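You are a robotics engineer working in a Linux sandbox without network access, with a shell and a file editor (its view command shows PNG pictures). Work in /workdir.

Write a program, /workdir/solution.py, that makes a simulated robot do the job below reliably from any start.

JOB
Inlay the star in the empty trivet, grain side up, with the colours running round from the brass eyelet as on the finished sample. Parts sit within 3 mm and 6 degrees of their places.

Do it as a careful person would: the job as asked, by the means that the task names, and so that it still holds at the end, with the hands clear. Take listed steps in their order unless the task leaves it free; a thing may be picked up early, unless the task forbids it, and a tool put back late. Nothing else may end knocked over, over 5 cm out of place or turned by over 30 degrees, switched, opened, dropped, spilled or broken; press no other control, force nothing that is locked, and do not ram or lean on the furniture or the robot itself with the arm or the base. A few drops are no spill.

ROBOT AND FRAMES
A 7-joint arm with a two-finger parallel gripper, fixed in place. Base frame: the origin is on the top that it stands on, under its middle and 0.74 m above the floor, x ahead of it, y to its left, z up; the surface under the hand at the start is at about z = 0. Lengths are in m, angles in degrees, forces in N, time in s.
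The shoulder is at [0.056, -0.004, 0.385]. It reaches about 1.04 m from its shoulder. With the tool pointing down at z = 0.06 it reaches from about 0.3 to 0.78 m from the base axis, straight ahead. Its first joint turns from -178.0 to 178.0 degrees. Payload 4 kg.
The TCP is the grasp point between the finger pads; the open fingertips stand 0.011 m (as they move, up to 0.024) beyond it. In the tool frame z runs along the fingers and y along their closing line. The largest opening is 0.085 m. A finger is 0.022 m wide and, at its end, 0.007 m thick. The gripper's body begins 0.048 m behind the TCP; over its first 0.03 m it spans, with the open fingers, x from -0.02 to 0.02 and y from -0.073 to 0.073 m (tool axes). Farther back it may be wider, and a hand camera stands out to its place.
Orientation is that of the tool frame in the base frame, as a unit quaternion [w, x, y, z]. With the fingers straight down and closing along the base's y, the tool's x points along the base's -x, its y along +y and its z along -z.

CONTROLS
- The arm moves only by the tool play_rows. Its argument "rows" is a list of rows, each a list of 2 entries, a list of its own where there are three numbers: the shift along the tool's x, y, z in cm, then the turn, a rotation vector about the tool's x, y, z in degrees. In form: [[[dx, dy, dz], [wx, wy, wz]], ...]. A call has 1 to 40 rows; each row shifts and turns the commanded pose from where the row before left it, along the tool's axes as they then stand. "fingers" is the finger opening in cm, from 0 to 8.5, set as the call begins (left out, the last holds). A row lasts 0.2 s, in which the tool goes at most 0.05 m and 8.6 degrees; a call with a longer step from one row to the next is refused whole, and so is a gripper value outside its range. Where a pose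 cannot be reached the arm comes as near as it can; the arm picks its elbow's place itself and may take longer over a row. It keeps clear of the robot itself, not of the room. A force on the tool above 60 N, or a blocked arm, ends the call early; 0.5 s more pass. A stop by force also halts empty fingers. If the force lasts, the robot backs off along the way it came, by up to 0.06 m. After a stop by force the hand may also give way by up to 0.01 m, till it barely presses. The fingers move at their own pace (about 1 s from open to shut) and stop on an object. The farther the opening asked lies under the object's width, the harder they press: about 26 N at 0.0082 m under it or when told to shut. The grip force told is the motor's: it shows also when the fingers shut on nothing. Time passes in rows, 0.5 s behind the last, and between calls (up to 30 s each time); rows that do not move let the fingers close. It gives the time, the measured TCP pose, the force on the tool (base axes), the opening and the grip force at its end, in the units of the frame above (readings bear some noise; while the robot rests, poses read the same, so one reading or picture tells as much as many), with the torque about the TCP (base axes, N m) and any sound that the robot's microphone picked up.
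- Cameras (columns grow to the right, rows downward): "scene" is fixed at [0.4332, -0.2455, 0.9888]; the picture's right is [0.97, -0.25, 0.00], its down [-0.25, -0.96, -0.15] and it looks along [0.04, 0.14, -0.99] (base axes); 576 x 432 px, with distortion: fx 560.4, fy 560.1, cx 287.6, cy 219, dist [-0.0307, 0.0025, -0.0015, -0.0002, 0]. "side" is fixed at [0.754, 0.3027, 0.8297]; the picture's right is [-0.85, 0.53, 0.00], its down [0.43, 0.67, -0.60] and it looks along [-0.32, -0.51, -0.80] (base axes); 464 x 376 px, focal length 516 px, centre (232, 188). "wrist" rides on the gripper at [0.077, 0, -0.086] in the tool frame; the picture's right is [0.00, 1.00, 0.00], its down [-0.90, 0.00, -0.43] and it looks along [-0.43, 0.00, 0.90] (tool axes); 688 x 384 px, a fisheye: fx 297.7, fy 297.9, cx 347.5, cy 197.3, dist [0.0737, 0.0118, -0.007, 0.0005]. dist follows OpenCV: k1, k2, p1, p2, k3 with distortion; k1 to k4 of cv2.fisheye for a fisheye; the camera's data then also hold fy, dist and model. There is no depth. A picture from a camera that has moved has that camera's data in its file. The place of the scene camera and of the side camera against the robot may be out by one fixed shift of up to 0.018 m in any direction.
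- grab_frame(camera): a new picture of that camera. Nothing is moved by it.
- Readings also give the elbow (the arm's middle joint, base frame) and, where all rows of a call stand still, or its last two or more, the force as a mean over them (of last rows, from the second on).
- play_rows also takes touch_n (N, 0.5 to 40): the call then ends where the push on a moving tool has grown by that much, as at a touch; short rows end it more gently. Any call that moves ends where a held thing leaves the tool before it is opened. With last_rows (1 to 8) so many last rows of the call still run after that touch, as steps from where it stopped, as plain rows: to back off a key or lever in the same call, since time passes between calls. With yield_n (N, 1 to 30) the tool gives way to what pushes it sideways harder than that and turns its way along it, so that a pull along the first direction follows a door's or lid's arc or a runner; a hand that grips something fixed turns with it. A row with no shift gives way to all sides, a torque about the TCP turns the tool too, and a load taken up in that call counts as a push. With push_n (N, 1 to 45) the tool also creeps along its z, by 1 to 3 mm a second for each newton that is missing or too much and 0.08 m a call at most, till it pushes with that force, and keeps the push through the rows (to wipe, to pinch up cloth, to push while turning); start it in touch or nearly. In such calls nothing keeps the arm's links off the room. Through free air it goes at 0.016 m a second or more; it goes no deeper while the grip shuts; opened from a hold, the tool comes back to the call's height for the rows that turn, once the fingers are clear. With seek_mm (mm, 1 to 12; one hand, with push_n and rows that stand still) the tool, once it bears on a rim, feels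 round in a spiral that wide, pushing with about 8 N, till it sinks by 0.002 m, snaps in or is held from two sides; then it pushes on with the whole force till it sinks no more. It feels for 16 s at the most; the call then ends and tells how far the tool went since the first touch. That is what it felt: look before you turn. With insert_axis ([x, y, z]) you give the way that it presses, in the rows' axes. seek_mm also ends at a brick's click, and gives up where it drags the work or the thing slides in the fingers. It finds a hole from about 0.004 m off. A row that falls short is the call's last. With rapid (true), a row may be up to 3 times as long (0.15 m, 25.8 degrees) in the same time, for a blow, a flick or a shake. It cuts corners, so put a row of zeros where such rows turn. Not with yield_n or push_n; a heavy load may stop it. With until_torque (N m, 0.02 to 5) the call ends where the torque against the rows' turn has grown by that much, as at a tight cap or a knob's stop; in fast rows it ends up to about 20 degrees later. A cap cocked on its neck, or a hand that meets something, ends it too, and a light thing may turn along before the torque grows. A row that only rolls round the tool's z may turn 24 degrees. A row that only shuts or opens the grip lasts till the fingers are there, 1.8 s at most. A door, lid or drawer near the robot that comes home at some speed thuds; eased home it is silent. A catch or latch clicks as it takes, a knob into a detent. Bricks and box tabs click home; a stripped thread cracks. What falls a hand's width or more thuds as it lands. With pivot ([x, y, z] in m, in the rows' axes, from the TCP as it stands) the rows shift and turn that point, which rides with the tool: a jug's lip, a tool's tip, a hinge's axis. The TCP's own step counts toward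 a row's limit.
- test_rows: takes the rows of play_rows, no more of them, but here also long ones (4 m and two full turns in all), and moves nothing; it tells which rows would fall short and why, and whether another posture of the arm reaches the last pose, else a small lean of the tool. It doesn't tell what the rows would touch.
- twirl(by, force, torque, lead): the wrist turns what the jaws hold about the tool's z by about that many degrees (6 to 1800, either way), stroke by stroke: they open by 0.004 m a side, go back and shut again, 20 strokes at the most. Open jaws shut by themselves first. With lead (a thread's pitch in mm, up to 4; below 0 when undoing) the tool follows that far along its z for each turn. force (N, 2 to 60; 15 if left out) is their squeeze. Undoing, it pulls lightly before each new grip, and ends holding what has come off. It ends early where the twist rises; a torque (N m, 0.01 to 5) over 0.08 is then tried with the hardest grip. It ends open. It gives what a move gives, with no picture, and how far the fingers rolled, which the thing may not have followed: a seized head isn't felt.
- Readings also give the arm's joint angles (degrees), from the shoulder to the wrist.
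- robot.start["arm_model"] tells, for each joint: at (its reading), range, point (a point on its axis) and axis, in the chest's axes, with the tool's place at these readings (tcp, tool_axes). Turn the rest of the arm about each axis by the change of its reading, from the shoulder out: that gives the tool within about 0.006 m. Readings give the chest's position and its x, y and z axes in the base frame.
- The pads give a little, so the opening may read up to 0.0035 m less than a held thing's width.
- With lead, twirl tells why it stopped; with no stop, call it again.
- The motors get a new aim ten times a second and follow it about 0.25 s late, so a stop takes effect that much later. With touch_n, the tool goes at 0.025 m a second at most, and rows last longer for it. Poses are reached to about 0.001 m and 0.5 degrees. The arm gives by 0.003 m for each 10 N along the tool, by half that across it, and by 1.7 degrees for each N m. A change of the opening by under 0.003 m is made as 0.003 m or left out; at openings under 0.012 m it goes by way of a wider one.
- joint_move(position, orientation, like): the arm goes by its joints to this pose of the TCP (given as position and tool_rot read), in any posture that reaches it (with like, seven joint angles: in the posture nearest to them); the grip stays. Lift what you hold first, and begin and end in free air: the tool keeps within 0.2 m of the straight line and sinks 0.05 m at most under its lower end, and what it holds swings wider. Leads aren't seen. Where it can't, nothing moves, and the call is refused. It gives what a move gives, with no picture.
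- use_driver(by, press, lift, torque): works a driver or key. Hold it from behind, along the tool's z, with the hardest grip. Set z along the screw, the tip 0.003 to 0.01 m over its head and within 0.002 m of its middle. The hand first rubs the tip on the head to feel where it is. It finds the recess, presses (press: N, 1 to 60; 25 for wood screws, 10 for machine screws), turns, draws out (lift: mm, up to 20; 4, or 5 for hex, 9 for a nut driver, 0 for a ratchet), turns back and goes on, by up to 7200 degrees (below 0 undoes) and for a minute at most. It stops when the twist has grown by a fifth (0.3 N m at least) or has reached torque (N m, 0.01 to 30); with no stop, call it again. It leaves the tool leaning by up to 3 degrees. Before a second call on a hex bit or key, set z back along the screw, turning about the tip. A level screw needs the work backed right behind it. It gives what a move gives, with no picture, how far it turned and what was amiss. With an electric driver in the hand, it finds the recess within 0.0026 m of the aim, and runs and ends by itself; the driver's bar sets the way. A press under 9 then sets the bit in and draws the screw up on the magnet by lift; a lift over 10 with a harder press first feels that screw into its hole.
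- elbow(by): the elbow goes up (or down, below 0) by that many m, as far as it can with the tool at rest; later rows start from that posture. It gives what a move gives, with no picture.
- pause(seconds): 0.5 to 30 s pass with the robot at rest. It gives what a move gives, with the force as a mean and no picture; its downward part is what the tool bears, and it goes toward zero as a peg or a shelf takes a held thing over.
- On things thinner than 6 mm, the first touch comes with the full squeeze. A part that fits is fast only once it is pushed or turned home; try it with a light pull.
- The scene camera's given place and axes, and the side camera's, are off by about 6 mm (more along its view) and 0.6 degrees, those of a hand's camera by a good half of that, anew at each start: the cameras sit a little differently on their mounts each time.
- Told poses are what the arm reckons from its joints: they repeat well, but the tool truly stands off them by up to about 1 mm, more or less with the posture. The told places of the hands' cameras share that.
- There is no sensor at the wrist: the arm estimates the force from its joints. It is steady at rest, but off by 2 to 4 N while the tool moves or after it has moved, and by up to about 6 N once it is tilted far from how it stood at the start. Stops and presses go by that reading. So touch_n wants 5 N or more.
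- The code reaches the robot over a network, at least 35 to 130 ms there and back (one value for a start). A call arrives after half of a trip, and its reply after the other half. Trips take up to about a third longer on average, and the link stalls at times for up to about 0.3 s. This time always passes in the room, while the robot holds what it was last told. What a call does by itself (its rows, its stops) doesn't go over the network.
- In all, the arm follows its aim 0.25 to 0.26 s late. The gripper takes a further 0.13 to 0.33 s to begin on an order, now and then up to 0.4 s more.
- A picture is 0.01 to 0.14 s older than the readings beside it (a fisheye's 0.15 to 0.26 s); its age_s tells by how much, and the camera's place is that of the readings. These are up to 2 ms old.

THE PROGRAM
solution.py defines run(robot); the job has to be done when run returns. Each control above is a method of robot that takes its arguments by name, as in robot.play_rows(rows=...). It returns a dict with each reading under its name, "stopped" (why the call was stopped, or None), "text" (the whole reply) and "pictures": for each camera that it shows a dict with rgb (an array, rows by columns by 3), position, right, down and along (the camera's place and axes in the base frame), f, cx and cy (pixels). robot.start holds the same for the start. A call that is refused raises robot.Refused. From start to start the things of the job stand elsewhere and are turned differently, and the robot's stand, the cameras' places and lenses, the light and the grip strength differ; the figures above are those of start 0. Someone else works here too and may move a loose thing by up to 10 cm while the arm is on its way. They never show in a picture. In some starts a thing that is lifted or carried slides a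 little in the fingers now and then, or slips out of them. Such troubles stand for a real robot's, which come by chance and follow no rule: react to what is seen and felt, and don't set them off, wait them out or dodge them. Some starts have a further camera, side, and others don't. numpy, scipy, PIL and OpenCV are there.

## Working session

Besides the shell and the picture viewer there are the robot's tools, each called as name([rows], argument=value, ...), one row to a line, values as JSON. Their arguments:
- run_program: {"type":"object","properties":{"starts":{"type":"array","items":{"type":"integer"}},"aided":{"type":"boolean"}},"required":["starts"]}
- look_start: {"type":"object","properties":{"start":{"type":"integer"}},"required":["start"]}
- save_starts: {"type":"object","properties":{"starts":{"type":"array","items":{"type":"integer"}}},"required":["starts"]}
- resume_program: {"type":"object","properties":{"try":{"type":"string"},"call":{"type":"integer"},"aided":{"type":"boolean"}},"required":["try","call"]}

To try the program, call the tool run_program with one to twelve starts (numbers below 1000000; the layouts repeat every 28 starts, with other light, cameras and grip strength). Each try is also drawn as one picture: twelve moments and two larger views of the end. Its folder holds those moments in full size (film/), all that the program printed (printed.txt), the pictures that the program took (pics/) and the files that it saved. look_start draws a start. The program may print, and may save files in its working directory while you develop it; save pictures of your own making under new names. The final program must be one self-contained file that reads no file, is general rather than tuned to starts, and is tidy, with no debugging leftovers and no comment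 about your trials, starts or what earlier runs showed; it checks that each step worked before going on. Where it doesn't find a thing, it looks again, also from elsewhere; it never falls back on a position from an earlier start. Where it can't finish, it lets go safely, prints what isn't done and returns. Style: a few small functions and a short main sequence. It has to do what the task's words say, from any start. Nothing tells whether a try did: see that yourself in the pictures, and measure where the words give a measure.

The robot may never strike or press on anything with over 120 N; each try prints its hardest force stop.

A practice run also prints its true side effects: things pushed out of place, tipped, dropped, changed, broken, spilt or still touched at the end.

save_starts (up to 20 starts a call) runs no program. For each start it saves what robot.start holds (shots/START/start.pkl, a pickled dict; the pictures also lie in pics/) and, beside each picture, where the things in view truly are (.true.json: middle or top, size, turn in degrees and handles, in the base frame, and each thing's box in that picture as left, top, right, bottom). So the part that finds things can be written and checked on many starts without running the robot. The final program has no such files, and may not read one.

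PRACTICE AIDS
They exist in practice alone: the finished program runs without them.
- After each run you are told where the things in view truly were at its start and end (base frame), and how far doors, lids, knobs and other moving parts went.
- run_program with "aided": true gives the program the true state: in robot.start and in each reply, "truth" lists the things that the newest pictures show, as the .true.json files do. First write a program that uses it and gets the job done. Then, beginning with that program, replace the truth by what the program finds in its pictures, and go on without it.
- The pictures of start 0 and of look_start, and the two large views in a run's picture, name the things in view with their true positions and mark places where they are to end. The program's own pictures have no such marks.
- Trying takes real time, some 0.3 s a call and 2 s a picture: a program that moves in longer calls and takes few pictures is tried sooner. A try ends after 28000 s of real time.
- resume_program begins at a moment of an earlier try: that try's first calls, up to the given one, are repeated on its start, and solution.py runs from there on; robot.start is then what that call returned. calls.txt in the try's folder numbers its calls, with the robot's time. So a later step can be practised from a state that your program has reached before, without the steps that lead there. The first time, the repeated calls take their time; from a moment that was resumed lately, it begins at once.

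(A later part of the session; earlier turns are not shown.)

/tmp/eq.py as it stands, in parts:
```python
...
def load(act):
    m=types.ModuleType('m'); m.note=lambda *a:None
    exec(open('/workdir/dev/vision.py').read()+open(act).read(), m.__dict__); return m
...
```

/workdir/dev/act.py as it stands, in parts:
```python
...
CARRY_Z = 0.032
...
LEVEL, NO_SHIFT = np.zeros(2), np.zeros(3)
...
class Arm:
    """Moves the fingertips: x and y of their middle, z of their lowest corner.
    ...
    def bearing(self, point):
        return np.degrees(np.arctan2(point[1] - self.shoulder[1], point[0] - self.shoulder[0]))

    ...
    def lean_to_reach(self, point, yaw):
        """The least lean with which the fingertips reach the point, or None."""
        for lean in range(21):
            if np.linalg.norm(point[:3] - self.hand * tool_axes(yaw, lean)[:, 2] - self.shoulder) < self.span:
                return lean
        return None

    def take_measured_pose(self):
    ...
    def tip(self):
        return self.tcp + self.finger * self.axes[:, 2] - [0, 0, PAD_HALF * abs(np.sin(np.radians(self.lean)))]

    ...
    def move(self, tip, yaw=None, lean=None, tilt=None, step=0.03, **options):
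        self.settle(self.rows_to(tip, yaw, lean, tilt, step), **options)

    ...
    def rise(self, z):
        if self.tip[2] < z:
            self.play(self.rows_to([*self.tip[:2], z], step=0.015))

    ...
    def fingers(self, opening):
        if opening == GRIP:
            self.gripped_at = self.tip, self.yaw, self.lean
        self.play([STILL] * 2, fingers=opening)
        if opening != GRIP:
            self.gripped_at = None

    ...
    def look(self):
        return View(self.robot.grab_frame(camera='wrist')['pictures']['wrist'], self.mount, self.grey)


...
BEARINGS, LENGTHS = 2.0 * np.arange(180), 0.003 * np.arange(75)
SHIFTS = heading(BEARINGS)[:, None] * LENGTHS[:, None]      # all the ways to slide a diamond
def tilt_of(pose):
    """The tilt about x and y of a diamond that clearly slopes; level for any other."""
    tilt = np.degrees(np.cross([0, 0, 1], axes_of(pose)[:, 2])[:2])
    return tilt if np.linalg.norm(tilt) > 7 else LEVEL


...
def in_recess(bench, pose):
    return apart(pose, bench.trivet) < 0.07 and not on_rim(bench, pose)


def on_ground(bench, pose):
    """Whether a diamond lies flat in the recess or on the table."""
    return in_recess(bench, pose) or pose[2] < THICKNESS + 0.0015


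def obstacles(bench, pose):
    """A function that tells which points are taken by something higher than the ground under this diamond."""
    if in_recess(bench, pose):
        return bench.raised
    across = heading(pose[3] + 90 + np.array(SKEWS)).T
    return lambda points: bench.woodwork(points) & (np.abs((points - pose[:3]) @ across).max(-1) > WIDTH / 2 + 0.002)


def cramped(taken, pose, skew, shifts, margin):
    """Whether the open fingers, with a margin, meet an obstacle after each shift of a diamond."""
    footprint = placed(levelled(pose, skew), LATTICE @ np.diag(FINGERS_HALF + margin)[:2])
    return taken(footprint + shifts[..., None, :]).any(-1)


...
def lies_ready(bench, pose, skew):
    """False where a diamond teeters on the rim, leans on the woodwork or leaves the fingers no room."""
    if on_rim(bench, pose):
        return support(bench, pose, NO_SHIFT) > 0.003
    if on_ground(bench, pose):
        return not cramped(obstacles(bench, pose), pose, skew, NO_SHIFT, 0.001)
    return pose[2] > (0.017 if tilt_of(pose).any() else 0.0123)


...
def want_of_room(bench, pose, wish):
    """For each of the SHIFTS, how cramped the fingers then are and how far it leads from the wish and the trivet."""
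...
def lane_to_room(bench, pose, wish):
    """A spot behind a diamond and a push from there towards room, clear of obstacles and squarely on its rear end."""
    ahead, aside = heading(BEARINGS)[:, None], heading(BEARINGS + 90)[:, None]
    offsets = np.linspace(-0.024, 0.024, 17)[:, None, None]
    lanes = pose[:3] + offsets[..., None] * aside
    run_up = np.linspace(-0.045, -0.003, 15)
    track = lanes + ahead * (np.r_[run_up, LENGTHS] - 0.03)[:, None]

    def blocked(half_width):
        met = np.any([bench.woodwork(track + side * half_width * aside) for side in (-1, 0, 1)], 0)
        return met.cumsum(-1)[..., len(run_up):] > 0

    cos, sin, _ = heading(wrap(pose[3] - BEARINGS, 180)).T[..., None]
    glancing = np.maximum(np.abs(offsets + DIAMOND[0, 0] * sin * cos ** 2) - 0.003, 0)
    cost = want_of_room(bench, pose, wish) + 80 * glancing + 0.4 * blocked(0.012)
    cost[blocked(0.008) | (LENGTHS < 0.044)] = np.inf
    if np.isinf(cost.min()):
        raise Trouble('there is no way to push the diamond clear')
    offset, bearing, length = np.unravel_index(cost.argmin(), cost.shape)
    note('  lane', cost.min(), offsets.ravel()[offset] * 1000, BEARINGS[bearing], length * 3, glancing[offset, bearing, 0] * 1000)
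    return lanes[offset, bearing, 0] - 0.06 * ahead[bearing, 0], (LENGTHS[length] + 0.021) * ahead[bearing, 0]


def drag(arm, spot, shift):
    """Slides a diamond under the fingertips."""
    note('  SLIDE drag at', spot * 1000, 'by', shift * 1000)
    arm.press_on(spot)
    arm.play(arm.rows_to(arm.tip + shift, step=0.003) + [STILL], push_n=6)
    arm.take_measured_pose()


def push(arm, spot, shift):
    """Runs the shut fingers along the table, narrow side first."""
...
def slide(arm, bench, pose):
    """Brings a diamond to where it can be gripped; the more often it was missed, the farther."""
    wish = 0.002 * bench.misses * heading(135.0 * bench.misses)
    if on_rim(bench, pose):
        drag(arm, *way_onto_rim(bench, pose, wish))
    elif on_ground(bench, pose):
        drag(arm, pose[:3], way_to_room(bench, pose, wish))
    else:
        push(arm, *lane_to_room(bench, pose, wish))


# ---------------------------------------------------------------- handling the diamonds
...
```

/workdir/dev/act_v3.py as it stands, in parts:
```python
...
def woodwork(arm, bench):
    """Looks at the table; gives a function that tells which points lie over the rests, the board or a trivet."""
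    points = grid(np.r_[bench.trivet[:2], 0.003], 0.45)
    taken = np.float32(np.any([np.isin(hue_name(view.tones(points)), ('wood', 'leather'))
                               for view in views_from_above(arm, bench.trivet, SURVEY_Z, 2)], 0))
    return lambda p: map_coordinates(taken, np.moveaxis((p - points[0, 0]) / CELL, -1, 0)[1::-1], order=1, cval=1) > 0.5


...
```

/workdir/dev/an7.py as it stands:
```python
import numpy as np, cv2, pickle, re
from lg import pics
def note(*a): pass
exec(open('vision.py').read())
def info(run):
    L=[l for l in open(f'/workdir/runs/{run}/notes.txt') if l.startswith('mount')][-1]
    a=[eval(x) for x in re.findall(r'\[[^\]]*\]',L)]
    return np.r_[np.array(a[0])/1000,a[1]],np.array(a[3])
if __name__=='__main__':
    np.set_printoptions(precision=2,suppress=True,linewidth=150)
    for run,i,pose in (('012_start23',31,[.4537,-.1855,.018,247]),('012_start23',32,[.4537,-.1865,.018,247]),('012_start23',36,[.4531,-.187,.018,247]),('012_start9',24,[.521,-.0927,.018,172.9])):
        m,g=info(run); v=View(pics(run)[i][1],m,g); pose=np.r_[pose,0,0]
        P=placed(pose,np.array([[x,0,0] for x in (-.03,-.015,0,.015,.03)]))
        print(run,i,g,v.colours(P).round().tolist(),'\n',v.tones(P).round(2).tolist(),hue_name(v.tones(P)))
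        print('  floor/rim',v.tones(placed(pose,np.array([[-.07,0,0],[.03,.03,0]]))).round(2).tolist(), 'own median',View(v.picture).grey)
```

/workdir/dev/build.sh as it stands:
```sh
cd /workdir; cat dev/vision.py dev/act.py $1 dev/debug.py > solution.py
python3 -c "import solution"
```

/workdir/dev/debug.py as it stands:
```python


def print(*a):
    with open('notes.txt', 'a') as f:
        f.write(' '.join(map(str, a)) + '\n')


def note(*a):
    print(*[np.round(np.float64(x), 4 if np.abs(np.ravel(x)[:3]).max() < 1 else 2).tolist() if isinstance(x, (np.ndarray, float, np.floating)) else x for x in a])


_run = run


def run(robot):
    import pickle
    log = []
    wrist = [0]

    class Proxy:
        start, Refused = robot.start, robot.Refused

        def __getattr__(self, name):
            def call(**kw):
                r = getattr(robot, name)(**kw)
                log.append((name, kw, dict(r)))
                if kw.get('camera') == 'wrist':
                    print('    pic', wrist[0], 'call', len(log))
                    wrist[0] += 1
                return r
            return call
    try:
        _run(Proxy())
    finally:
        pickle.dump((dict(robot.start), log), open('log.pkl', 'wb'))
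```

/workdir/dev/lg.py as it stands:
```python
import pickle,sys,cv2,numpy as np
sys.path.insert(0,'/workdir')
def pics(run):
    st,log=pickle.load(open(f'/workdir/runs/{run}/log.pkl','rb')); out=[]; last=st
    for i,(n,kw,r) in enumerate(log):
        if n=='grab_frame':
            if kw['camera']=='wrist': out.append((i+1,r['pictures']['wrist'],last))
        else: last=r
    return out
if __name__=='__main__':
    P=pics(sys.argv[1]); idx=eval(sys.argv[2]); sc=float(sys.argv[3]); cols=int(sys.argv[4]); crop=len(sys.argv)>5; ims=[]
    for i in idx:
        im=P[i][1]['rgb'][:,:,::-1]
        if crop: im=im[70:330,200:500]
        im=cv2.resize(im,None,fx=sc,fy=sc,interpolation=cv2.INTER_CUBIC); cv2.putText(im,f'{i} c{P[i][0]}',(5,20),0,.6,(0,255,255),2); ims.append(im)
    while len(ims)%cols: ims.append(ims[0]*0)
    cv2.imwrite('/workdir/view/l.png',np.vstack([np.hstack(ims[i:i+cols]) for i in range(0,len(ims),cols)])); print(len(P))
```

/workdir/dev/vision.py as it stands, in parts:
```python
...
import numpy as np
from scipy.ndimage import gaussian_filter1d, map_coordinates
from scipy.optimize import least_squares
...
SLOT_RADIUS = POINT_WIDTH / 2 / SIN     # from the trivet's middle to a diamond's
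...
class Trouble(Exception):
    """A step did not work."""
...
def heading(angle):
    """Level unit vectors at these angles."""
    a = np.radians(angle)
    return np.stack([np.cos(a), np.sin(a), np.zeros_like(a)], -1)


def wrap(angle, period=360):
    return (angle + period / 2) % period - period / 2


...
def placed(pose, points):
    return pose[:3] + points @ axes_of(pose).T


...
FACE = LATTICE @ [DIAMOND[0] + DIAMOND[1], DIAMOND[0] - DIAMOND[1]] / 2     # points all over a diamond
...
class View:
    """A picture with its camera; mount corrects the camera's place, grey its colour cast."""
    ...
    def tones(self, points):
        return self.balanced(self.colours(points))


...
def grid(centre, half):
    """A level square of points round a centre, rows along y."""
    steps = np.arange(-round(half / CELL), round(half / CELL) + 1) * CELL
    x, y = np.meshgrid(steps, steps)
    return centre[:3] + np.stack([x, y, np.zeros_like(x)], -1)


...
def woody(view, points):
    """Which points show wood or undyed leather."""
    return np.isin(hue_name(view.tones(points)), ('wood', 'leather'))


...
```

View /workdir/runs/020_start27/film.png

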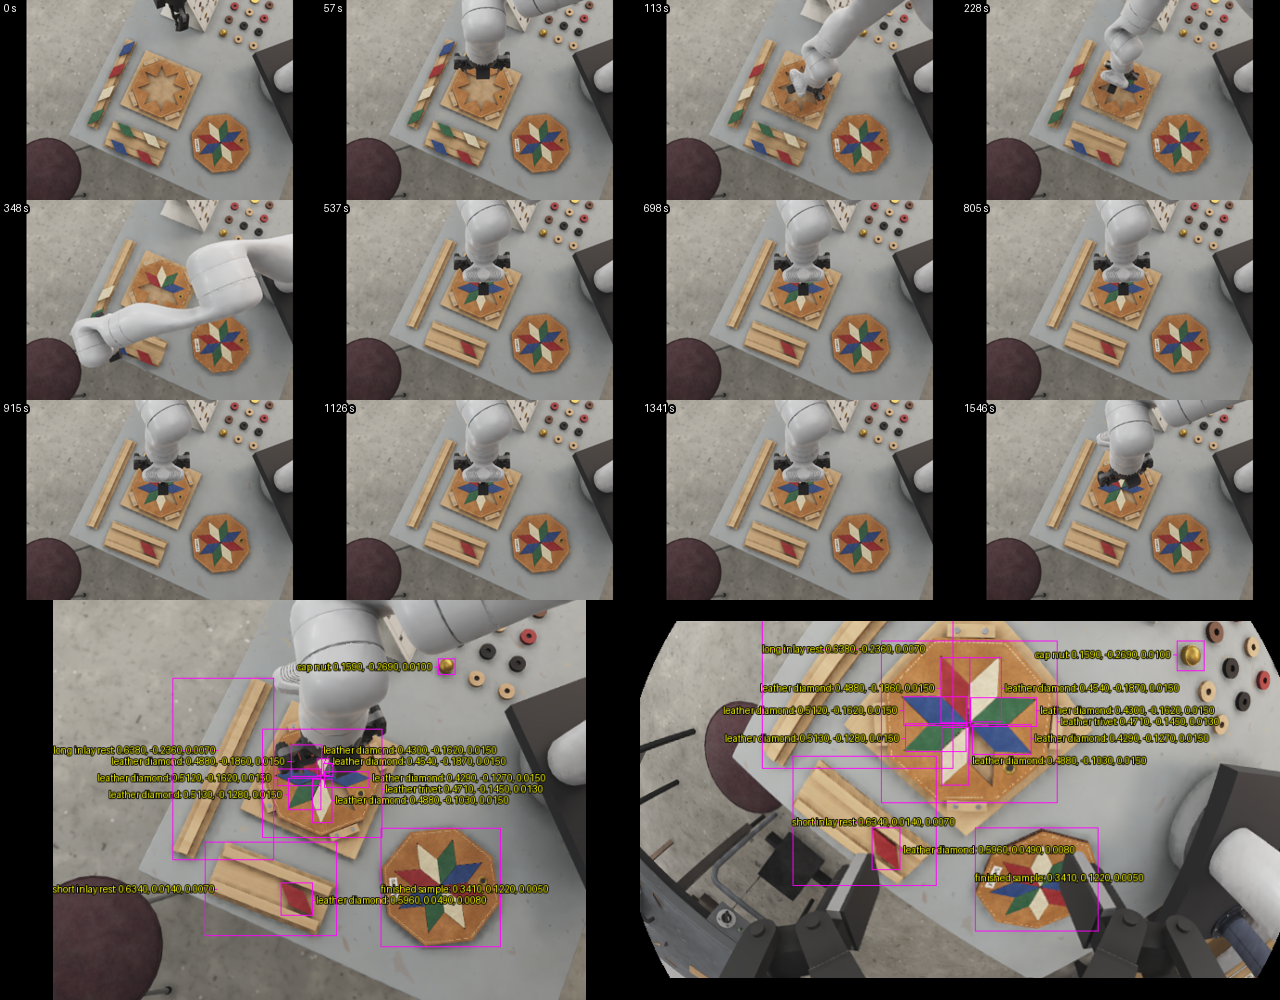

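```bash
cd /workdir && ls runs/020_start27/pics | grep wrist.png | sed -n 50,75p | tr '\n' ' '; cat dev/rv.py; python3 - <<'EOF'
import cv2, numpy as np
ims=[cv2.imread(f'/workdir/runs/020_start27/pics/{k:03d}_wrist.png') for k in (262,269,287,294)]
print([None if i is None else i.shape for i in ims])
EOF
```

```text
271_wrist.png 279_wrist.png 284_wrist.png 286_wrist.png 298_wrist.png 301_wrist.png 308_wrist.png 318_wrist.png 320_wrist.png 322_wrist.png 327_wrist.png 335_wrist.png 338_wrist.png 340_wrist.png 342_wrist.png 347_wrist.png 355_wrist.png 358_wrist.png 360_wrist.png 362_wrist.png 367_wrist.png 375_wrist.png 378_wrist.png 380_wrist.png 382_wrist.png 387_wrist.png import cv2,numpy as np,sys,functools
import lg
from an7 import info
def note(*a): pass
exec(open('vision.py').read())
pics=functools.lru_cache(3)(lg.pics)
def rect(run,k,c,half=.1,z=.006,s=3):
    m,g=info(run); v=View(pics(run)[k][1],m,g); P=grid(np.r_[c,z],half)
    P=cv2.resize(P,None,fx=s,fy=s,interpolation=cv2.INTER_LINEAR)
    im=np.uint8(v.colours(P))[::-1,:,::-1].copy(); cv2.putText(im,f'{run[4:]} {k}',(5,20),0,.6,(0,255,255),2); return im
def raw(run,k):
    im=cv2.resize(pics(run)[k][1]['rgb'][40:384,176:520,::-1],(303,303)); cv2.putText(im,f'{run[4:]} {k}',(5,20),0,.6,(0,255,255),2); return im
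def show(ims,cols=4):
    while len(ims)%cols: ims.append(ims[0]*0)
    cv2.imwrite('/workdir/view/l.png',np.vstack([np.hstack(ims[i:i+cols]) for i in range(0,len(ims),cols)]))
[None, None, None, None][ WARN:0@0.007] global loadsave.cpp:275 findDecoder imread_('/workdir/runs/020_start27/pics/262_wrist.png'): can't open/read file: check file path/integrity
[ WARN:0@0.007] global loadsave.cpp:275 findDecoder imread_('/workdir/runs/020_start27/pics/269_wrist.png'): can't open/read file: check file path/integrity
[ WARN:0@0.007] global loadsave.cpp:275 findDecoder imread_('/workdir/runs/020_start27/pics/287_wrist.png'): can't open/read file: check file path/integrity
[ WARN:0@0.007] global loadsave.cpp:275 findDecoder imread_('/workdir/runs/020_start27/pics/294_wrist.png'): can't open/read file: check file path/integrity
```

```bash
cd /workdir && ls runs/020_start27/pics | grep wrist.png | sed -n 42,52p | tr '\n' ' '; python3 - <<'EOF'
import cv2, numpy as np, os
ks=[int(f[:3]) for f in sorted(os.listdir('/workdir/runs/020_start27/pics')) if f.endswith('wrist.png')]
sel=[k for k in ks if 235<k<300]
print(sel)
ims=[]
for k in sel[-8:]:
    im=cv2.imread(f'/workdir/runs/020_start27/pics/{k:03d}_wrist.png')[:,150:540].copy(); cv2.putText(im,str(k),(5,20),0,.6,(0,255,255),2); ims.append(im)
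while len(ims)%4: ims.append(ims[0]*0)
cv2.imwrite('/workdir/view/l.png',np.vstack([np.hstack(ims[i:i+4]) for i in range(0,len(ims),4)]))
EOF
```

```text
223_wrist.png 225_wrist.png 237_wrist.png 241_wrist.png 249_wrist.png 254_wrist.png 256_wrist.png 268_wrist.png 271_wrist.png 279_wrist.png 284_wrist.png [237, 241, 249, 254, 256, 268, 271, 279, 284, 286, 298]
```

View /workdir/view/l.png

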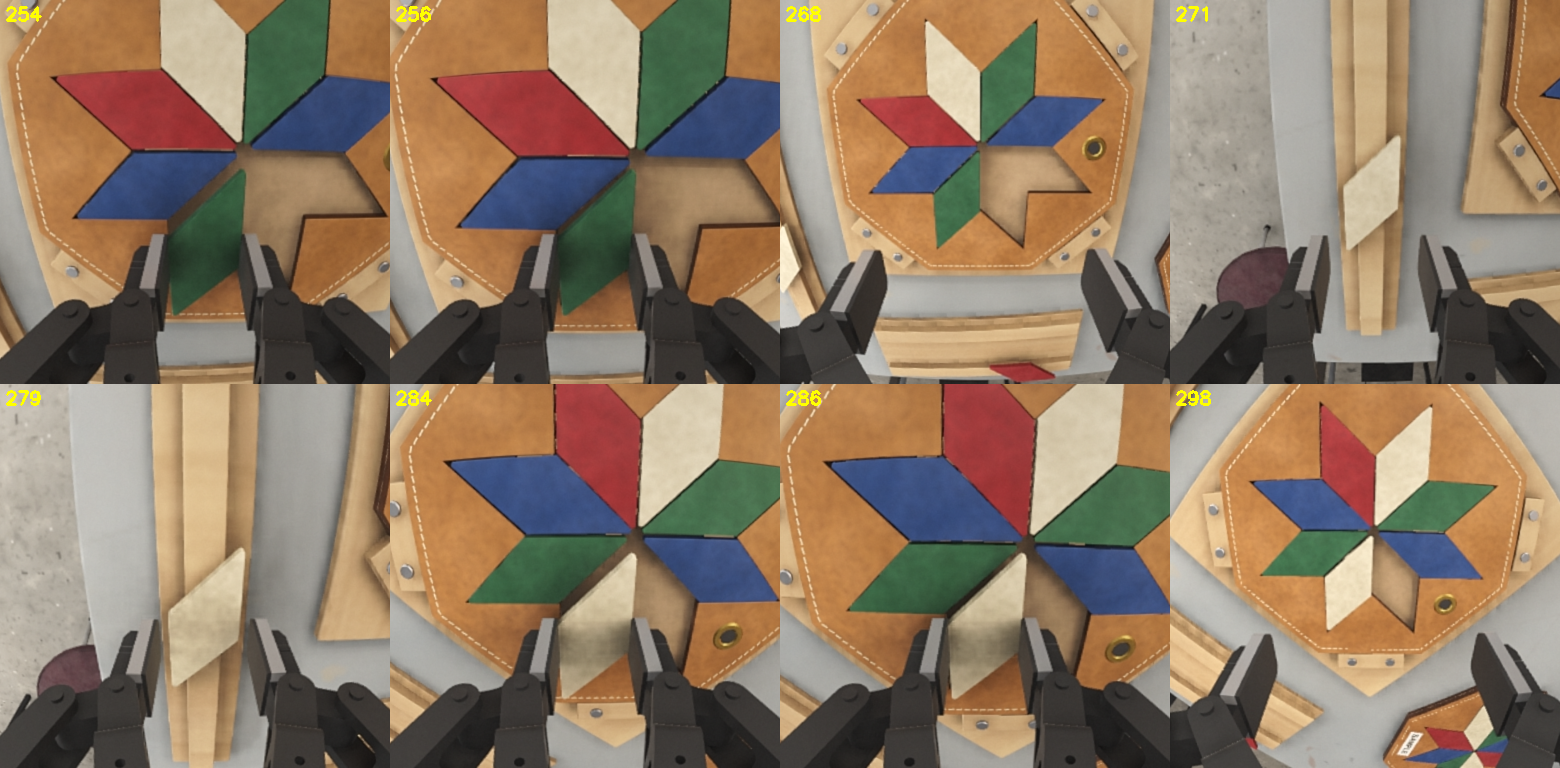

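```bash
cd /workdir && python3 - <<'EOF'
import cv2, numpy as np, os
ims=[]
for k in (301,308,327,335,347,355):
    im=cv2.imread(f'/workdir/runs/020_start27/pics/{k:03d}_wrist.png')[:,120:580].copy(); cv2.putText(im,str(k),(5,20),0,.6,(0,255,255),2); ims.append(im)
cv2.imwrite('/workdir/view/l.png',np.vstack([np.hstack(ims[i:i+3]) for i in range(0,len(ims),3)]))
EOF
grep -n "rest" shots/27/*scene*.true.json shots/27/pics/*true.json 2>/dev/null | head -3; python3 -c "
import json,glob
for f in glob.glob('/workdir/shots/27/**/*true.json',recursive=True)+glob.glob('/workdir/shots/1/**/*true.json',recursive=True):
    d=json.load(open(f)); d=d if isinstance(d,list) else d.get('things',d)
    for t in d:
        if 'rest' in str(t): print(t)
" | head -5
```

```text
shots/27/pics/000_scene.true.json:1:{"time_s": 0.0, "things": [{"name": "leather diamond", "centre": [0.604, -0.27, 0.016], "size": [0.083, 0.036, 0.006], "yaw": 24.0, "tilt": 0, "foot_top_z": [0.013, 0.019], "box": [177, 137, 212, 169]}, {"name": "leather diamond", "centre": [0.573, 0.022, 0.016], "size": [0.083, 0.036, 0.006], "yaw": 116.0, "tilt": 0, "foot_top_z": [0.013, 0.019], "box": [252, 285, 288, 320]}, {"name": "leather diamond", "centre": [0.735, -0.132, 0.016], "size": [0.083, 0.036, 0.006], "yaw": 24.0, "tilt": 0, "foot_top_z": [0.013, 0.019], "box": [131, 234, 168, 269]}, {"name": "leather diamond", "centre": [0.691, 0.005, 0.016], "size": [0.083, 0.036, 0.006], "yaw": 116.0, "tilt": 0, "foot_top_z": [0.013, 0.019], "box": [182, 300, 218, 335]}, {"name": "leather diamond", "centre": [0.617, 0.072, 0.016], "size": [0.083, 0.036, 0.006], "yaw": 116.0, "tilt": 0, "foot_top_z": [0.013, 0.019], "box": [238, 323, 275, 357]}, {"name": "leather diamond", "centre": [0.67, -0.201, 0.016], "size": [0.083, 0.036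, 0.006], "yaw": 24.0, "tilt": 0, "foot_top_z": [0.013, 0.019], "box": [155, 185, 190, 218]}, {"name": "leather diamond", "centre": [0.647, -0.044, 0.016], "size": [0.083, 0.036, 0.006], "yaw": 116.0, "tilt": 0, "foot_top_z": [0.013, 0.019], "box": [198, 265, 233, 299]}, {"name": "leather diamond", "centre": [0.539, -0.339, 0.016], "size": [0.083, 0.036, 0.006], "yaw": 24.0, "tilt": 0, "foot_top_z": [0.013, 0.019], "box": [199, 89, 234, 122]}, {"name": "leather trivet", "centre": [0.47, -0.145, 0.013], "size": [0.207, 0.207, 0.01], "yaw": 45.0, "tilt": 0, "foot_top_z": [0.008, 0.018], "box": [227, 129, 355, 256]}, {"name": "cap nut", "centre": [0.159, -0.269, 0.01], "size": [0.029, 0.029, 0.019], "yaw": -45.0, "tilt": 0, "foot_top_z": [0.0, 0.019], "box": [416, 63, 434, 80]}, {"name": "long inlay rest", "centre": [0.637, -0.235, 0.007], "size": [0.37, 0.044, 0.013], "yaw": 46.0, "tilt": 0, "foot_top_z": [0.0, 0.013], "box": [129, 84, 239, 280]}, {"name": "leaflet", "centre": [0.148, -0.515, 0.133], "size": [0.42, 0.193, 0.265], "yaw": -135.0, "tilt": 0, "foot_top_z": [0.0, 0.265], "box": [288, -3, 416, 71]}, {"name": "leather washer", "centre": [0.114, -0.315, 0.004], "size": [0.032, 0.032, 0.008], "yaw": -135.0, "tilt": 0, "foot_top_z": [0.0, 0.008], "box": [428, 33, 446, 51]}, {"name": "leather washer", "centre": [0.114, -0.224, 0.004], "size": [0.032, 0.032, 0.008], "yaw": -135.0, "tilt": 0, "foot_top_z": [0.0, 0.008], "box": [448, 76, 467, 94]}, {"name": "leather washer", "centre": [0.069, -0.269, 0.004], "size": [0.032, 0.032, 0.008], "yaw": -135.0, "tilt": 0, "foot_top_z": [0.0, 0.008], "box": [460, 47, 479, 64]}, {"name": "leather washer", "centre": [0.069, -0.36, 0.004], "size": [0.032, 0.032, 0.008], "yaw": -135.0, "tilt": 0, "foot_top_z": [0.0, 0.008], "box": [440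, 5, 459, 22]}]}
shots/27/pics/000_side.true.json:1:{"time_s": 0.0, "things": [{"name": "leather diamond", "centre": [0.604, -0.27, 0.016], "size": [0.083, 0.036, 0.006], "yaw": 24.0, "tilt": 0, "foot_top_z": [0.013, 0.019], "box": [210, 132, 240, 142]}, {"name": "leather diamond", "centre": [0.573, 0.022, 0.016], "size": [0.083, 0.036, 0.006], "yaw": 116.0, "tilt": 0, "foot_top_z": [0.013, 0.019], "box": [156, 197, 172, 226]}, {"name": "leather diamond", "centre": [0.735, -0.132, 0.016], "size": [0.083, 0.036, 0.006], "yaw": 24.0, "tilt": 0, "foot_top_z": [0.013, 0.019], "box": [139, 143, 169, 153]}, {"name": "leather diamond", "centre": [0.691, 0.005, 0.016], "size": [0.083, 0.036, 0.006], "yaw": 116.0, "tilt": 0, "foot_top_z": [0.013, 0.019], "box": [123, 173, 138, 199]}, {"name": "leather diamond", "centre": [0.617, 0.072, 0.016], "size": [0.083, 0.036, 0.006], "yaw": 116.0, "tilt": 0, "foot_top_z": [0.013, 0.019], "box": [126, 202, 142, 232]}, {"name": "leather diamond", "centre": [0.67, -0.201, 0.016], "size": [0.083, 0.036, 0.006], "yaw": 24.0, "tilt": 0, "foot_top_z": [0.013, 0.019], "box": [175, 137, 205, 147]}, {"name": "leather diamond", "centre": [0.647, -0.044, 0.016], "size": [0.083, 0.036, 0.006], "yaw": 116.0, "tilt": 0, "foot_top_z": [0.013, 0.019], "box": [151, 168, 165, 194]}, {"name": "leather diamond", "centre": [0.539, -0.339, 0.016], "size": [0.083, 0.036, 0.006], "yaw": 24.0, "tilt": 0, "foot_top_z": [0.013, 0.019], "box": [244, 127, 275, 137]}, {"name": "leather trivet", "centre": [0.47, -0.145, 0.013], "size": [0.207, 0.207, 0.01], "yaw": 45.0, "tilt": 0, "foot_top_z": [0.008, 0.018], "box": [197, 153, 290, 222]}, {"name": "cap nut", "centre": [0.159, -0.269, 0.01], "size": [0.029, 0.029, 0.019], "yaw": -45.0, "tilt": 0, "foot_top_z": [0.0, 0.019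], "box": [380, 201, 394, 214]}, {"name": "long inlay rest", "centre": [0.637, -0.235, 0.007], "size": [0.37, 0.044, 0.013], "yaw": 46.0, "tilt": 0, "foot_top_z": [0.0, 0.013], "box": [138, 128, 276, 160]}, {"name": "leaflet", "centre": [0.148, -0.515, 0.133], "size": [0.42, 0.193, 0.265], "yaw": -135.0, "tilt": 0, "foot_top_z": [0.0, 0.265], "box": [332, 46, 464, 189]}, {"name": "leather washer", "centre": [0.114, -0.315, 0.004], "size": [0.032, 0.032, 0.008], "yaw": -135.0, "tilt": 0, "foot_top_z": [0.0, 0.008], "box": [405, 198, 415, 210]}, {"name": "leather washer", "centre": [0.114, -0.224, 0.004], "size": [0.032, 0.032, 0.008], "yaw": -135.0, "tilt": 0, "foot_top_z": [0.0, 0.008], "box": [392, 223, 408, 232]}, {"name": "leather washer", "centre": [0.069, -0.269, 0.004], "size": [0.032, 0.032, 0.008], "yaw": -135.0, "tilt": 0, "foot_top_z": [0.0, 0.008]}, {"name": "leather washer", "centre": [0.069, -0.36, 0.004], "size": [0.032, 0.032, 0.008], "yaw": -135.0, "tilt": 0, "foot_top_z": [0.0, 0.008]}]}
shots/27/pics/000_wrist.true.json:1:{"time_s": 0.0, "things": [{"name": "leather diamond", "centre": [0.604, -0.27, 0.016], "size": [0.083, 0.036, 0.006], "yaw": 24.0, "tilt": 0, "foot_top_z": [0.013, 0.019], "box": [345, 250, 367, 291]}, {"name": "leather diamond", "centre": [0.573, 0.022, 0.016], "size": [0.083, 0.036, 0.006], "yaw": 116.0, "tilt": 0, "foot_top_z": [0.013, 0.019], "box": [510, 237, 555, 260]}, {"name": "leather diamond", "centre": [0.735, -0.132, 0.016], "size": [0.083, 0.036, 0.006], "yaw": 24.0, "tilt": 0, "foot_top_z": [0.013, 0.019], "box": [420, 308, 441, 339]}, {"name": "leather diamond", "centre": [0.691, 0.005, 0.016], "size": [0.083, 0.036, 0.006], "yaw": 116.0, "tilt": 0, "foot_top_z": [0.013, 0.019], "box": [513, 291, 526, 300]}, {"name": "leather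 diamond", "centre": [0.617, 0.072, 0.016], "size": [0.083, 0.036, 0.006], "yaw": 116.0, "tilt": 0, "foot_top_z": [0.013, 0.019], "box": [527, 256, 568, 279]}, {"name": "leather diamond", "centre": [0.67, -0.201, 0.016], "size": [0.083, 0.036, 0.006], "yaw": 24.0, "tilt": 0, "foot_top_z": [0.013, 0.019], "box": [386, 282, 408, 317]}, {"name": "leather diamond", "centre": [0.647, -0.044, 0.016], "size": [0.083, 0.036, 0.006], "yaw": 116.0, "tilt": 0, "foot_top_z": [0.013, 0.019]}, {"name": "leather diamond", "centre": [0.539, -0.339, 0.016], "size": [0.083, 0.036, 0.006], "yaw": 24.0, "tilt": 0, "foot_top_z": [0.013, 0.019], "box": [295, 212, 323, 258]}, {"name": "leather trivet", "centre": [0.47, -0.145, 0.013], "size": [0.207, 0.207, 0.01], "yaw": 45.0, "tilt": 0, "foot_top_z": [0.008, 0.018], "box": [371, 113, 520, 255]}, {"name": "cap nut", "centre": [0.159, -0.269, 0.01], "size": [0.029, 0.029, 0.019], "yaw": -45.0, "tilt": 0, "foot_top_z": [0.0, 0.019], "box": [344, -73, 372, -46]}, {"name": "long inlay rest", "centre": [0.637, -0.235, 0.007], "size": [0.37, 0.044, 0.013], "yaw": 46.0, "tilt": 0, "foot_top_z": [0.0, 0.013], "box": [278, 202, 455, 335]}, {"name": "leaflet", "centre": [0.148, -0.515, 0.133], "size": [0.42, 0.193, 0.265], "yaw": -135.0, "tilt": 0, "foot_top_z": [0.0, 0.265], "box": [-23, -175, 337, 163]}, {"name": "leather washer", "centre": [0.114, -0.315, 0.004], "size": [0.032, 0.032, 0.008], "yaw": -135.0, "tilt": 0, "foot_top_z": [0.0, 0.008], "box": [303, -107, 333, -80]}, {"name": "leather washer", "centre": [0.114, -0.224, 0.004], "size": [0.032, 0.032, 0.008], "yaw": -135.0, "tilt": 0, "foot_top_z": [0.0, 0.008], "box": [381, -107, 413, -78]}, {"name": "leather washer", "centre": [0.069, -0.269, 0.004], "size": [0.032, 0.032, 0.008], "yaw": -135.0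, "tilt": 0, "foot_top_z": [0.0, 0.008], "box": [343, -140, 372, -114]}, {"name": "leather washer", "centre": [0.069, -0.36, 0.004], "size": [0.032, 0.032, 0.008], "yaw": -135.0, "tilt": 0, "foot_top_z": [0.0, 0.008], "box": [263, -138, 296, -109]}]}
{'name': 'long inlay rest', 'centre': [0.637, -0.235, 0.007], 'size': [0.37, 0.044, 0.013], 'yaw': 46.0, 'tilt': 0, 'foot_top_z': [0.0, 0.013], 'box': [278, 202, 455, 335]}
{'name': 'long inlay rest', 'centre': [0.637, -0.235, 0.007], 'size': [0.37, 0.044, 0.013], 'yaw': 46.0, 'tilt': 0, 'foot_top_z': [0.0, 0.013], 'box': [138, 128, 276, 160]}
{'name': 'long inlay rest', 'centre': [0.637, -0.235, 0.007], 'size': [0.37, 0.044, 0.013], 'yaw': 46.0, 'tilt': 0, 'foot_top_z': [0.0, 0.013], 'box': [129, 84, 239, 280]}
{'name': 'long inlay rest', 'centre': [0.645, -0.221, 0.007], 'size': [0.37, 0.044, 0.013], 'yaw': 48.0, 'tilt': 0, 'foot_top_z': [0.0, 0.013], 'box': [129, 100, 350, 291]}
{'name': 'short inlay rest', 'centre': [0.686, 0.071, 0.007], 'size': [0.1, 0.22, 0.013], 'yaw': 45.0, 'tilt': 0, 'foot_top_z': [0.0, 0.013], 'box': [371, 158, 526, 297]}
```

View /workdir/view/l.png

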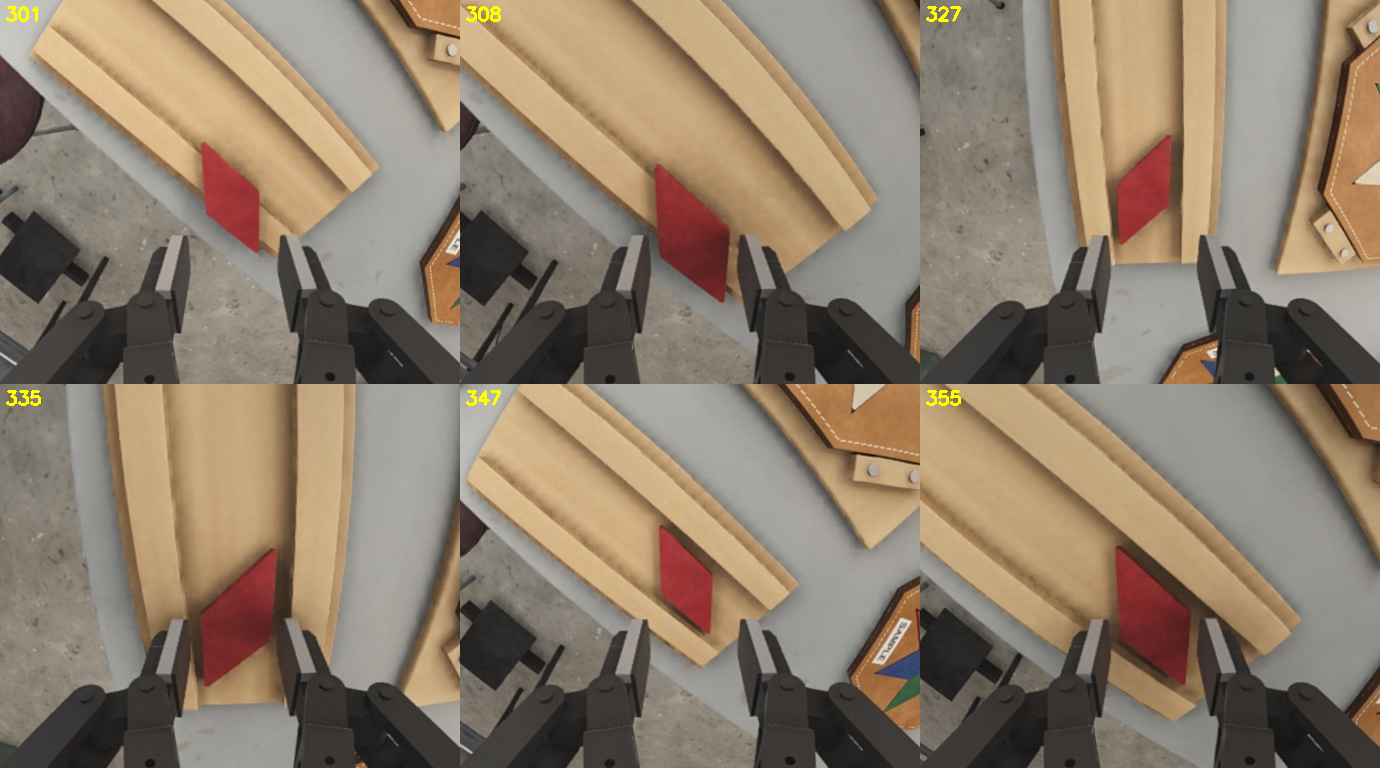

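```bash
cd /workdir && cat > /tmp/rails.py <<'EOF'
import json, numpy as np, cv2
from scipy.ndimage import binary_erosion
def note(*a): pass
exec(open('/workdir/dev/vision.py').read())
def load(run,k):
    d=json.load(open(f'/workdir/runs/{run}/pics/{k:03d}_wrist.json')); d={a:(np.array(b) if isinstance(b,list) else b) for a,b in d.items()}
    d['rgb']=cv2.imread(f'/workdir/runs/{run}/pics/{k:03d}_wrist.png')[...,::-1].copy(); return d
def run_of_rails(view, pose):
    points = grid(pose, 0.06)
    dy, dx = np.gradient(view.tones(points)[..., 2])
    inside = binary_erosion(woody(view, points), iterations=2)
    g=(dx + 1j * dy)[inside] ** 2
    return 90 + np.degrees(np.angle(g.sum())) / 2, abs(g.sum())/np.abs(g).sum(), inside.mean()
grey=View(load('020_start27',4)).grey
for k in (327,335,347,355,367,375,387):
    print(k,np.round(run_of_rails(View(load('020_start27',k),grey=grey),np.array([.596,.049,.011,114,0,0])),2))
EOF
python3 /tmp/rails.py
```

```text
327 [136.48   0.96   0.46]
335 [137.93   0.92   0.32]
347 [136.91   0.94   0.48]
355 [137.42   0.95   0.37]
367 [136.84   0.95   0.48]
375 [137.44   0.95   0.37]
387 [136.88   0.95   0.48]
```

```bash
cd /workdir && python3 - <<'EOF'
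p='dev/act.py'
s=open(p).read()
def rep(a,b):
    global s
    assert s.count(a)==1,(s.count(a),a)
    s=s.replace(a,b)
rep('''    if on_ground(bench, pose):
        return not cramped(obstacles(bench, pose), pose, skew, NO_SHIFT, 0.001)
    return pose[2] > (0.017 if tilt_of(pose).any() else 0.0123)
''','''    if tilt_of(pose).any() and not on_ground(bench, pose):
        return pose[2] > 0.017
    if in_recess(bench, pose) or pose[2] < 0.0123:
        return not cramped(obstacles(bench, pose), pose, skew, NO_SHIFT, 0.001)
    return True
''')
rep('''    """A spot behind a diamond and a push from there towards room, clear of obstacles and squarely on its rear end."""
''','''    """A spot behind a diamond and a free push from there towards room, squarely on its rear end; or None."""
''')
rep('''        raise Trouble('there is no way to push the diamond clear')
''','''        return None
''')
rep('''def drag(arm, spot, shift):
''','''def run_of_rails(view, pose):
    """The direction of the edges and shadows in the woodwork round a diamond."""
    points = grid(pose, 0.06)
    dy, dx = np.gradient(view.tones(points)[..., 2])
    slopes = (dx + 1j * dy)[binary_erosion(woody(view, points), iterations=2)]
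    return 90 + np.angle((slopes ** 2).sum(), deg=True) / 2


def way_along_rails(bench, pose, wish, rails):
    """A shift along the rails that takes a diamond off the end of a rest, if it can without passing others."""
    cost = want_of_room(bench, pose, wish) + 5 * bench.woodwork(placed(pose, FACE) + SHIFTS[..., None, :]).mean(-1)
    for other in bench.loose:
        cost += (np.linalg.norm(pose[:3] + SHIFTS - other.pose[:3], axis=-1)[:, 5:] < 0.045).any(1, keepdims=True)
    cost[(np.abs(wrap(BEARINGS - rails, 180)) > 1)[:, None] | (LENGTHS < 0.044)] = np.inf
    note('  rails', rails, cost.min())
    return SHIFTS.reshape(-1, 3)[cost.argmin()]


def drag(arm, spot, shift):
''')
rep('''    else:
        push(arm, *lane_to_room(bench, pose, wish))
''','''    elif lane := lane_to_room(bench, pose, wish):
        push(arm, *lane)
    else:
        drag(arm, pose[:3], way_along_rails(bench, pose, wish, run_of_rails(arm.look(), pose)))
''')
rep('''        cost += (np.linalg.norm(pose[:3] + SHIFTS - other.pose[:3], axis=-1)[:, 5:] < 0.045).any(1, keepdims=True)
''','''        gaps = np.linalg.norm(pose[:3] + SHIFTS - other.pose[:3], axis=-1)
        cost += np.cumsum(gaps < np.minimum(gaps[:, :1], 0.045), 1) > 0
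''')
open(p,'w').write(s)
p='dev/vision.py'
s=open(p).read()
rep('from scipy.ndimage import gaussian_filter1d, map_coordinates','from scipy.ndimage import binary_erosion, gaussian_filter1d, map_coordinates')
open(p,'w').write(s)
EOF
cat > dev/drop_rest.py <<'EOF'


_carry, _dropped, _rng, _rest, _look = carry, Counter(), [], [], Arm.look


def _look_and_log(self):
    reply = self.robot.grab_frame(camera='wrist')
    truth = reply['truth']
    for t in truth['things'] if isinstance(truth, dict) else truth:
        if t['name'] == 'short inlay rest':
            _rest[:] = [t]
    return View(reply['pictures']['wrist'], self.mount, self.grey)


Arm.look = _look_and_log


def carry(arm, place, grip):
    if not _rng:
        _rng.append(np.random.default_rng(int(abs(place[0]) * 1e7)))
    if any(abs(wrap(place[3] - k)) < 10 for k in _dropped):
        return _carry(arm, place, grip)
    _dropped[place[3]] = 1
    rng, rest = _rng[0], _rest[0]
    centre = place[:3] - SLOT_RADIUS * heading(place[3])
    across = heading(rest['yaw'] + 90 * (rest['size'][0] > rest['size'][1]))
    across *= np.sign(across @ (np.array(rest['centre']) - centre))
    along = np.cross([0, 0, 1], across)
    u, v = rng.uniform(-0.08, 0.08), rng.uniform(-0.022, 0.022)
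    spot = np.array(rest['centre']) + u * along + v * across
    arm.rise(max(CARRY_Z, arm.tip[2] + 0.015))
    spot[2] = arm.tip[2]
    rails = np.degrees(np.arctan2(along[1], along[0]))
    yaw = rails + rng.choice([rng.uniform(-15, 15), rng.uniform(-90, 90)])
    middle = arm.bearing(spot) + 180
    yaw = middle + wrap(yaw - middle, 180)
    arm.move(spot, yaw, arm.lean_to_reach(spot + [0, 0, 0.02], yaw), tilt=LEVEL)
    try:
        arm.fingers(6.0)
    finally:
        arm.gripped_at = None
        note('DROP', 'rest', u, v, wrap(yaw - rails, 180))
    raise Trouble('test drop')
EOF
sh dev/build.sh dev/drop_rest.py
```

```text
(no output)
```

run_program(starts=[27,2,17], aided=true)

```text
start 27: the program ran to its end; ended at 4665 s after 1733 calls; force stops 0; side effects: star diamond3 on the floor; picture: runs/021_start27/film.png
truly, at the start (base frame, m): leather diamond middle [0.604, -0.27, 0.016], turned 24.0 degrees; leather diamond middle [0.573, 0.022, 0.016], turned 116.0 degrees; leather diamond middle [0.735, -0.132, 0.016], turned 24.0 degrees; leather diamond middle [0.691, 0.005, 0.016], turned 116.0 degrees; leather diamond middle [0.617, 0.072, 0.016], turned 116.0 degrees; leather diamond middle [0.67, -0.201, 0.016], turned 24.0 degrees; leather diamond middle [0.647, -0.044, 0.016], turned 116.0 degrees; leather diamond middle [0.539, -0.339, 0.016], turned 24.0 degrees; leather trivet middle [0.47, -0.145, 0.013], turned 45.0 degrees; cap nut middle [0.159, -0.269, 0.01], turned -45.0 degrees; long inlay rest middle [0.637, -0.235, 0.007], turned 46.0 degrees; leaflet middle [0.148, -0.515, 0.133], turned -135.0 degrees; leather washer middle [0.114, -0.315, 0.004], turned -135.0 degrees; leather washer middle [0.114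, -0.224, 0.004], turned -135.0 degrees; leather washer middle [0.069, -0.269, 0.004], turned -135.0 degrees; leather washer middle [0.069, -0.36, 0.004], turned -135.0 degrees
truly, at the end (base frame, m): leather diamond middle [0.487, -0.185, 0.015], turned 112.0 degrees; leather diamond middle [0.665, -0.024, 0.008], turned 155.0 degrees; leather diamond middle [0.512, -0.126, 0.015], turned -157.0 degrees; leather diamond middle [0.878, 0.132, -0.737], turned -160.0 degrees; leather diamond middle [0.453, -0.102, 0.015], turned -67.0 degrees; leather diamond middle [0.453, -0.185, 0.015], turned -112.0 degrees; leather diamond middle [0.428, -0.161, 0.015], turned 23.0 degrees; leather diamond middle [0.643, 0.012, 0.008], turned -24.0 degrees; leather trivet middle [0.47, -0.144, 0.013], turned 45.0 degrees; long inlay rest middle [0.646, -0.244, 0.007], turned 43.0 degrees; short inlay rest middle [0.665, -0.015, 0.007], turned 48.0 degrees; finished sample middle [0.34, 0.122, 0.005], turned 75.0 degrees; cap nut middle [0.159, -0.269, 0.01], turned -45.0 degrees; leather washer middle [0.114, -0.224, 0.004], turned -135.0 degrees

start 2: the program ran to its end; ended at 7257 s after 2082 calls; force stops 0; side effects: star rest1 tipped; star rest0 on the floor; star rest1 on the floor; star diamond0 on the floor; star diamond1 on the floor; star diamond2 on the floor; picture: runs/021_start2/film.png
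truly, at the start (base frame, m): leather diamond middle [0.609, 0.203, 0.016], turned 66.0 degrees; leather diamond middle [0.383, 0.41, 0.016], turned 149.0 degrees; leather diamond middle [0.615, 0.393, 0.016], turned 66.0 degrees; leather diamond middle [0.491, 0.461, 0.016], turned 149.0 degrees; leather diamond middle [0.392, 0.475, 0.016], turned 149.0 degrees; leather diamond middle [0.612, 0.298, 0.016], turned 66.0 degrees; leather diamond middle [0.482, 0.396, 0.016], turned 149.0 degrees; leather diamond middle [0.606, 0.108, 0.016], turned 66.0 degrees; leather trivet middle [0.435, 0.23, 0.013], turned 90.0 degrees; long inlay rest middle [0.611, 0.25, 0.007], turned 88.0 degrees; cap nut middle [0.303, -0.078, 0.01], turned 0.0 degrees; leaflet middle [0.469, -0.26, 0.133], turned -90.0 degrees; leather washer middle [0.303, -0.142, 0.004], turned -90.0 degrees; leather washer middle [0.239, -0.078, 0.004], turned -90.0 degrees; leather washer middle [0.303, -0.206, 0.004], turned -90.0 degrees
truly, at the end (base frame, m): leather diamond middle [0.998, 0.196, -0.737], turned 158.0 degrees; leather diamond middle [0.924, 0.252, -0.737], turned 177.0 degrees; leather diamond middle [0.793, 0.295, -0.737], turned 144.0 degrees; leather diamond middle [0.418, 0.188, 0.015], turned -113.0 degrees; leather diamond middle [0.683, 0.338, -0.723], turned 93.0 degrees; leather trivet middle [0.435, 0.23, 0.013], turned 90.0 degrees; finished sample middle [0.147, 0.347, 0.005], turned 98.0 degrees

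start 17: the program ran to its end; ended at 5083 s after 1882 calls; force stops 0; side effects: star diamond3 on the floor; star diamond4 on the floor; picture: runs/021_start17/film.png
truly, at the start (base frame, m): leather diamond middle [0.615, 0.338, 0.016], turned 63.0 degrees; leather diamond middle [0.386, 0.501, 0.016], turned 159.0 degrees; leather diamond middle [0.629, 0.528, 0.016], turned 63.0 degrees; leather diamond middle [0.484, 0.57, 0.016], turned 159.0 degrees; leather diamond middle [0.384, 0.567, 0.016], turned 159.0 degrees; leather diamond middle [0.622, 0.433, 0.016], turned 63.0 degrees; leather diamond middle [0.486, 0.504, 0.016], turned 159.0 degrees; leather diamond middle [0.608, 0.244, 0.016], turned 63.0 degrees; leather trivet middle [0.435, 0.33, 0.013], turned 90.0 degrees; finished sample middle [0.167, 0.473, 0.005], turned 99.0 degrees; cap nut middle [0.303, 0.022, 0.01], turned 0.0 degrees; leather washer middle [0.239, 0.022, 0.004], turned -90.0 degrees; short inlay rest middle [0.435, 0.535, 0.007], turned 92.0 degrees
truly, at the end (base frame, m): leather diamond middle [0.477, 0.313, 0.015], turned -23.0 degrees; leather diamond middle [0.557, 0.567, 0.008], turned 46.0 degrees; leather diamond middle [0.557, 0.563, 0.016], turned 13.0 degrees; leather diamond middle [0.352, 0.628, -0.737], turned -28.0 degrees; leather diamond middle [0.599, 0.931, -0.737], turned 60.0 degrees; leather diamond middle [0.452, 0.289, 0.015], turned 113.0 degrees; leather diamond middle [0.518, 0.49, 0.008], turned -93.0 degrees; leather diamond middle [0.478, 0.347, 0.015], turned 22.0 degrees; leaflet middle [0.472, -0.205, 0.133], turned -89.0 degrees; core bolt middle [0.305, -0.485, 0.098], turned -90.0 degrees; leather washer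 middle [0.303, -0.17, 0.004], turned -90.0 degrees; tapered collar middle [0.29, -0.39, 0.006], turned -90.0 degrees; pommel disc middle [0.239, -0.17, 0.004], turned -90.0 degrees; leather washer middle [0.303, -0.106, 0.004], turned -90.0 degrees; maul head middle [0.195, -0.41, 0.028], turned -90.0 degrees; bolt block middle [0.305, -0.485, 0.011], turned -90.0 degrees
```

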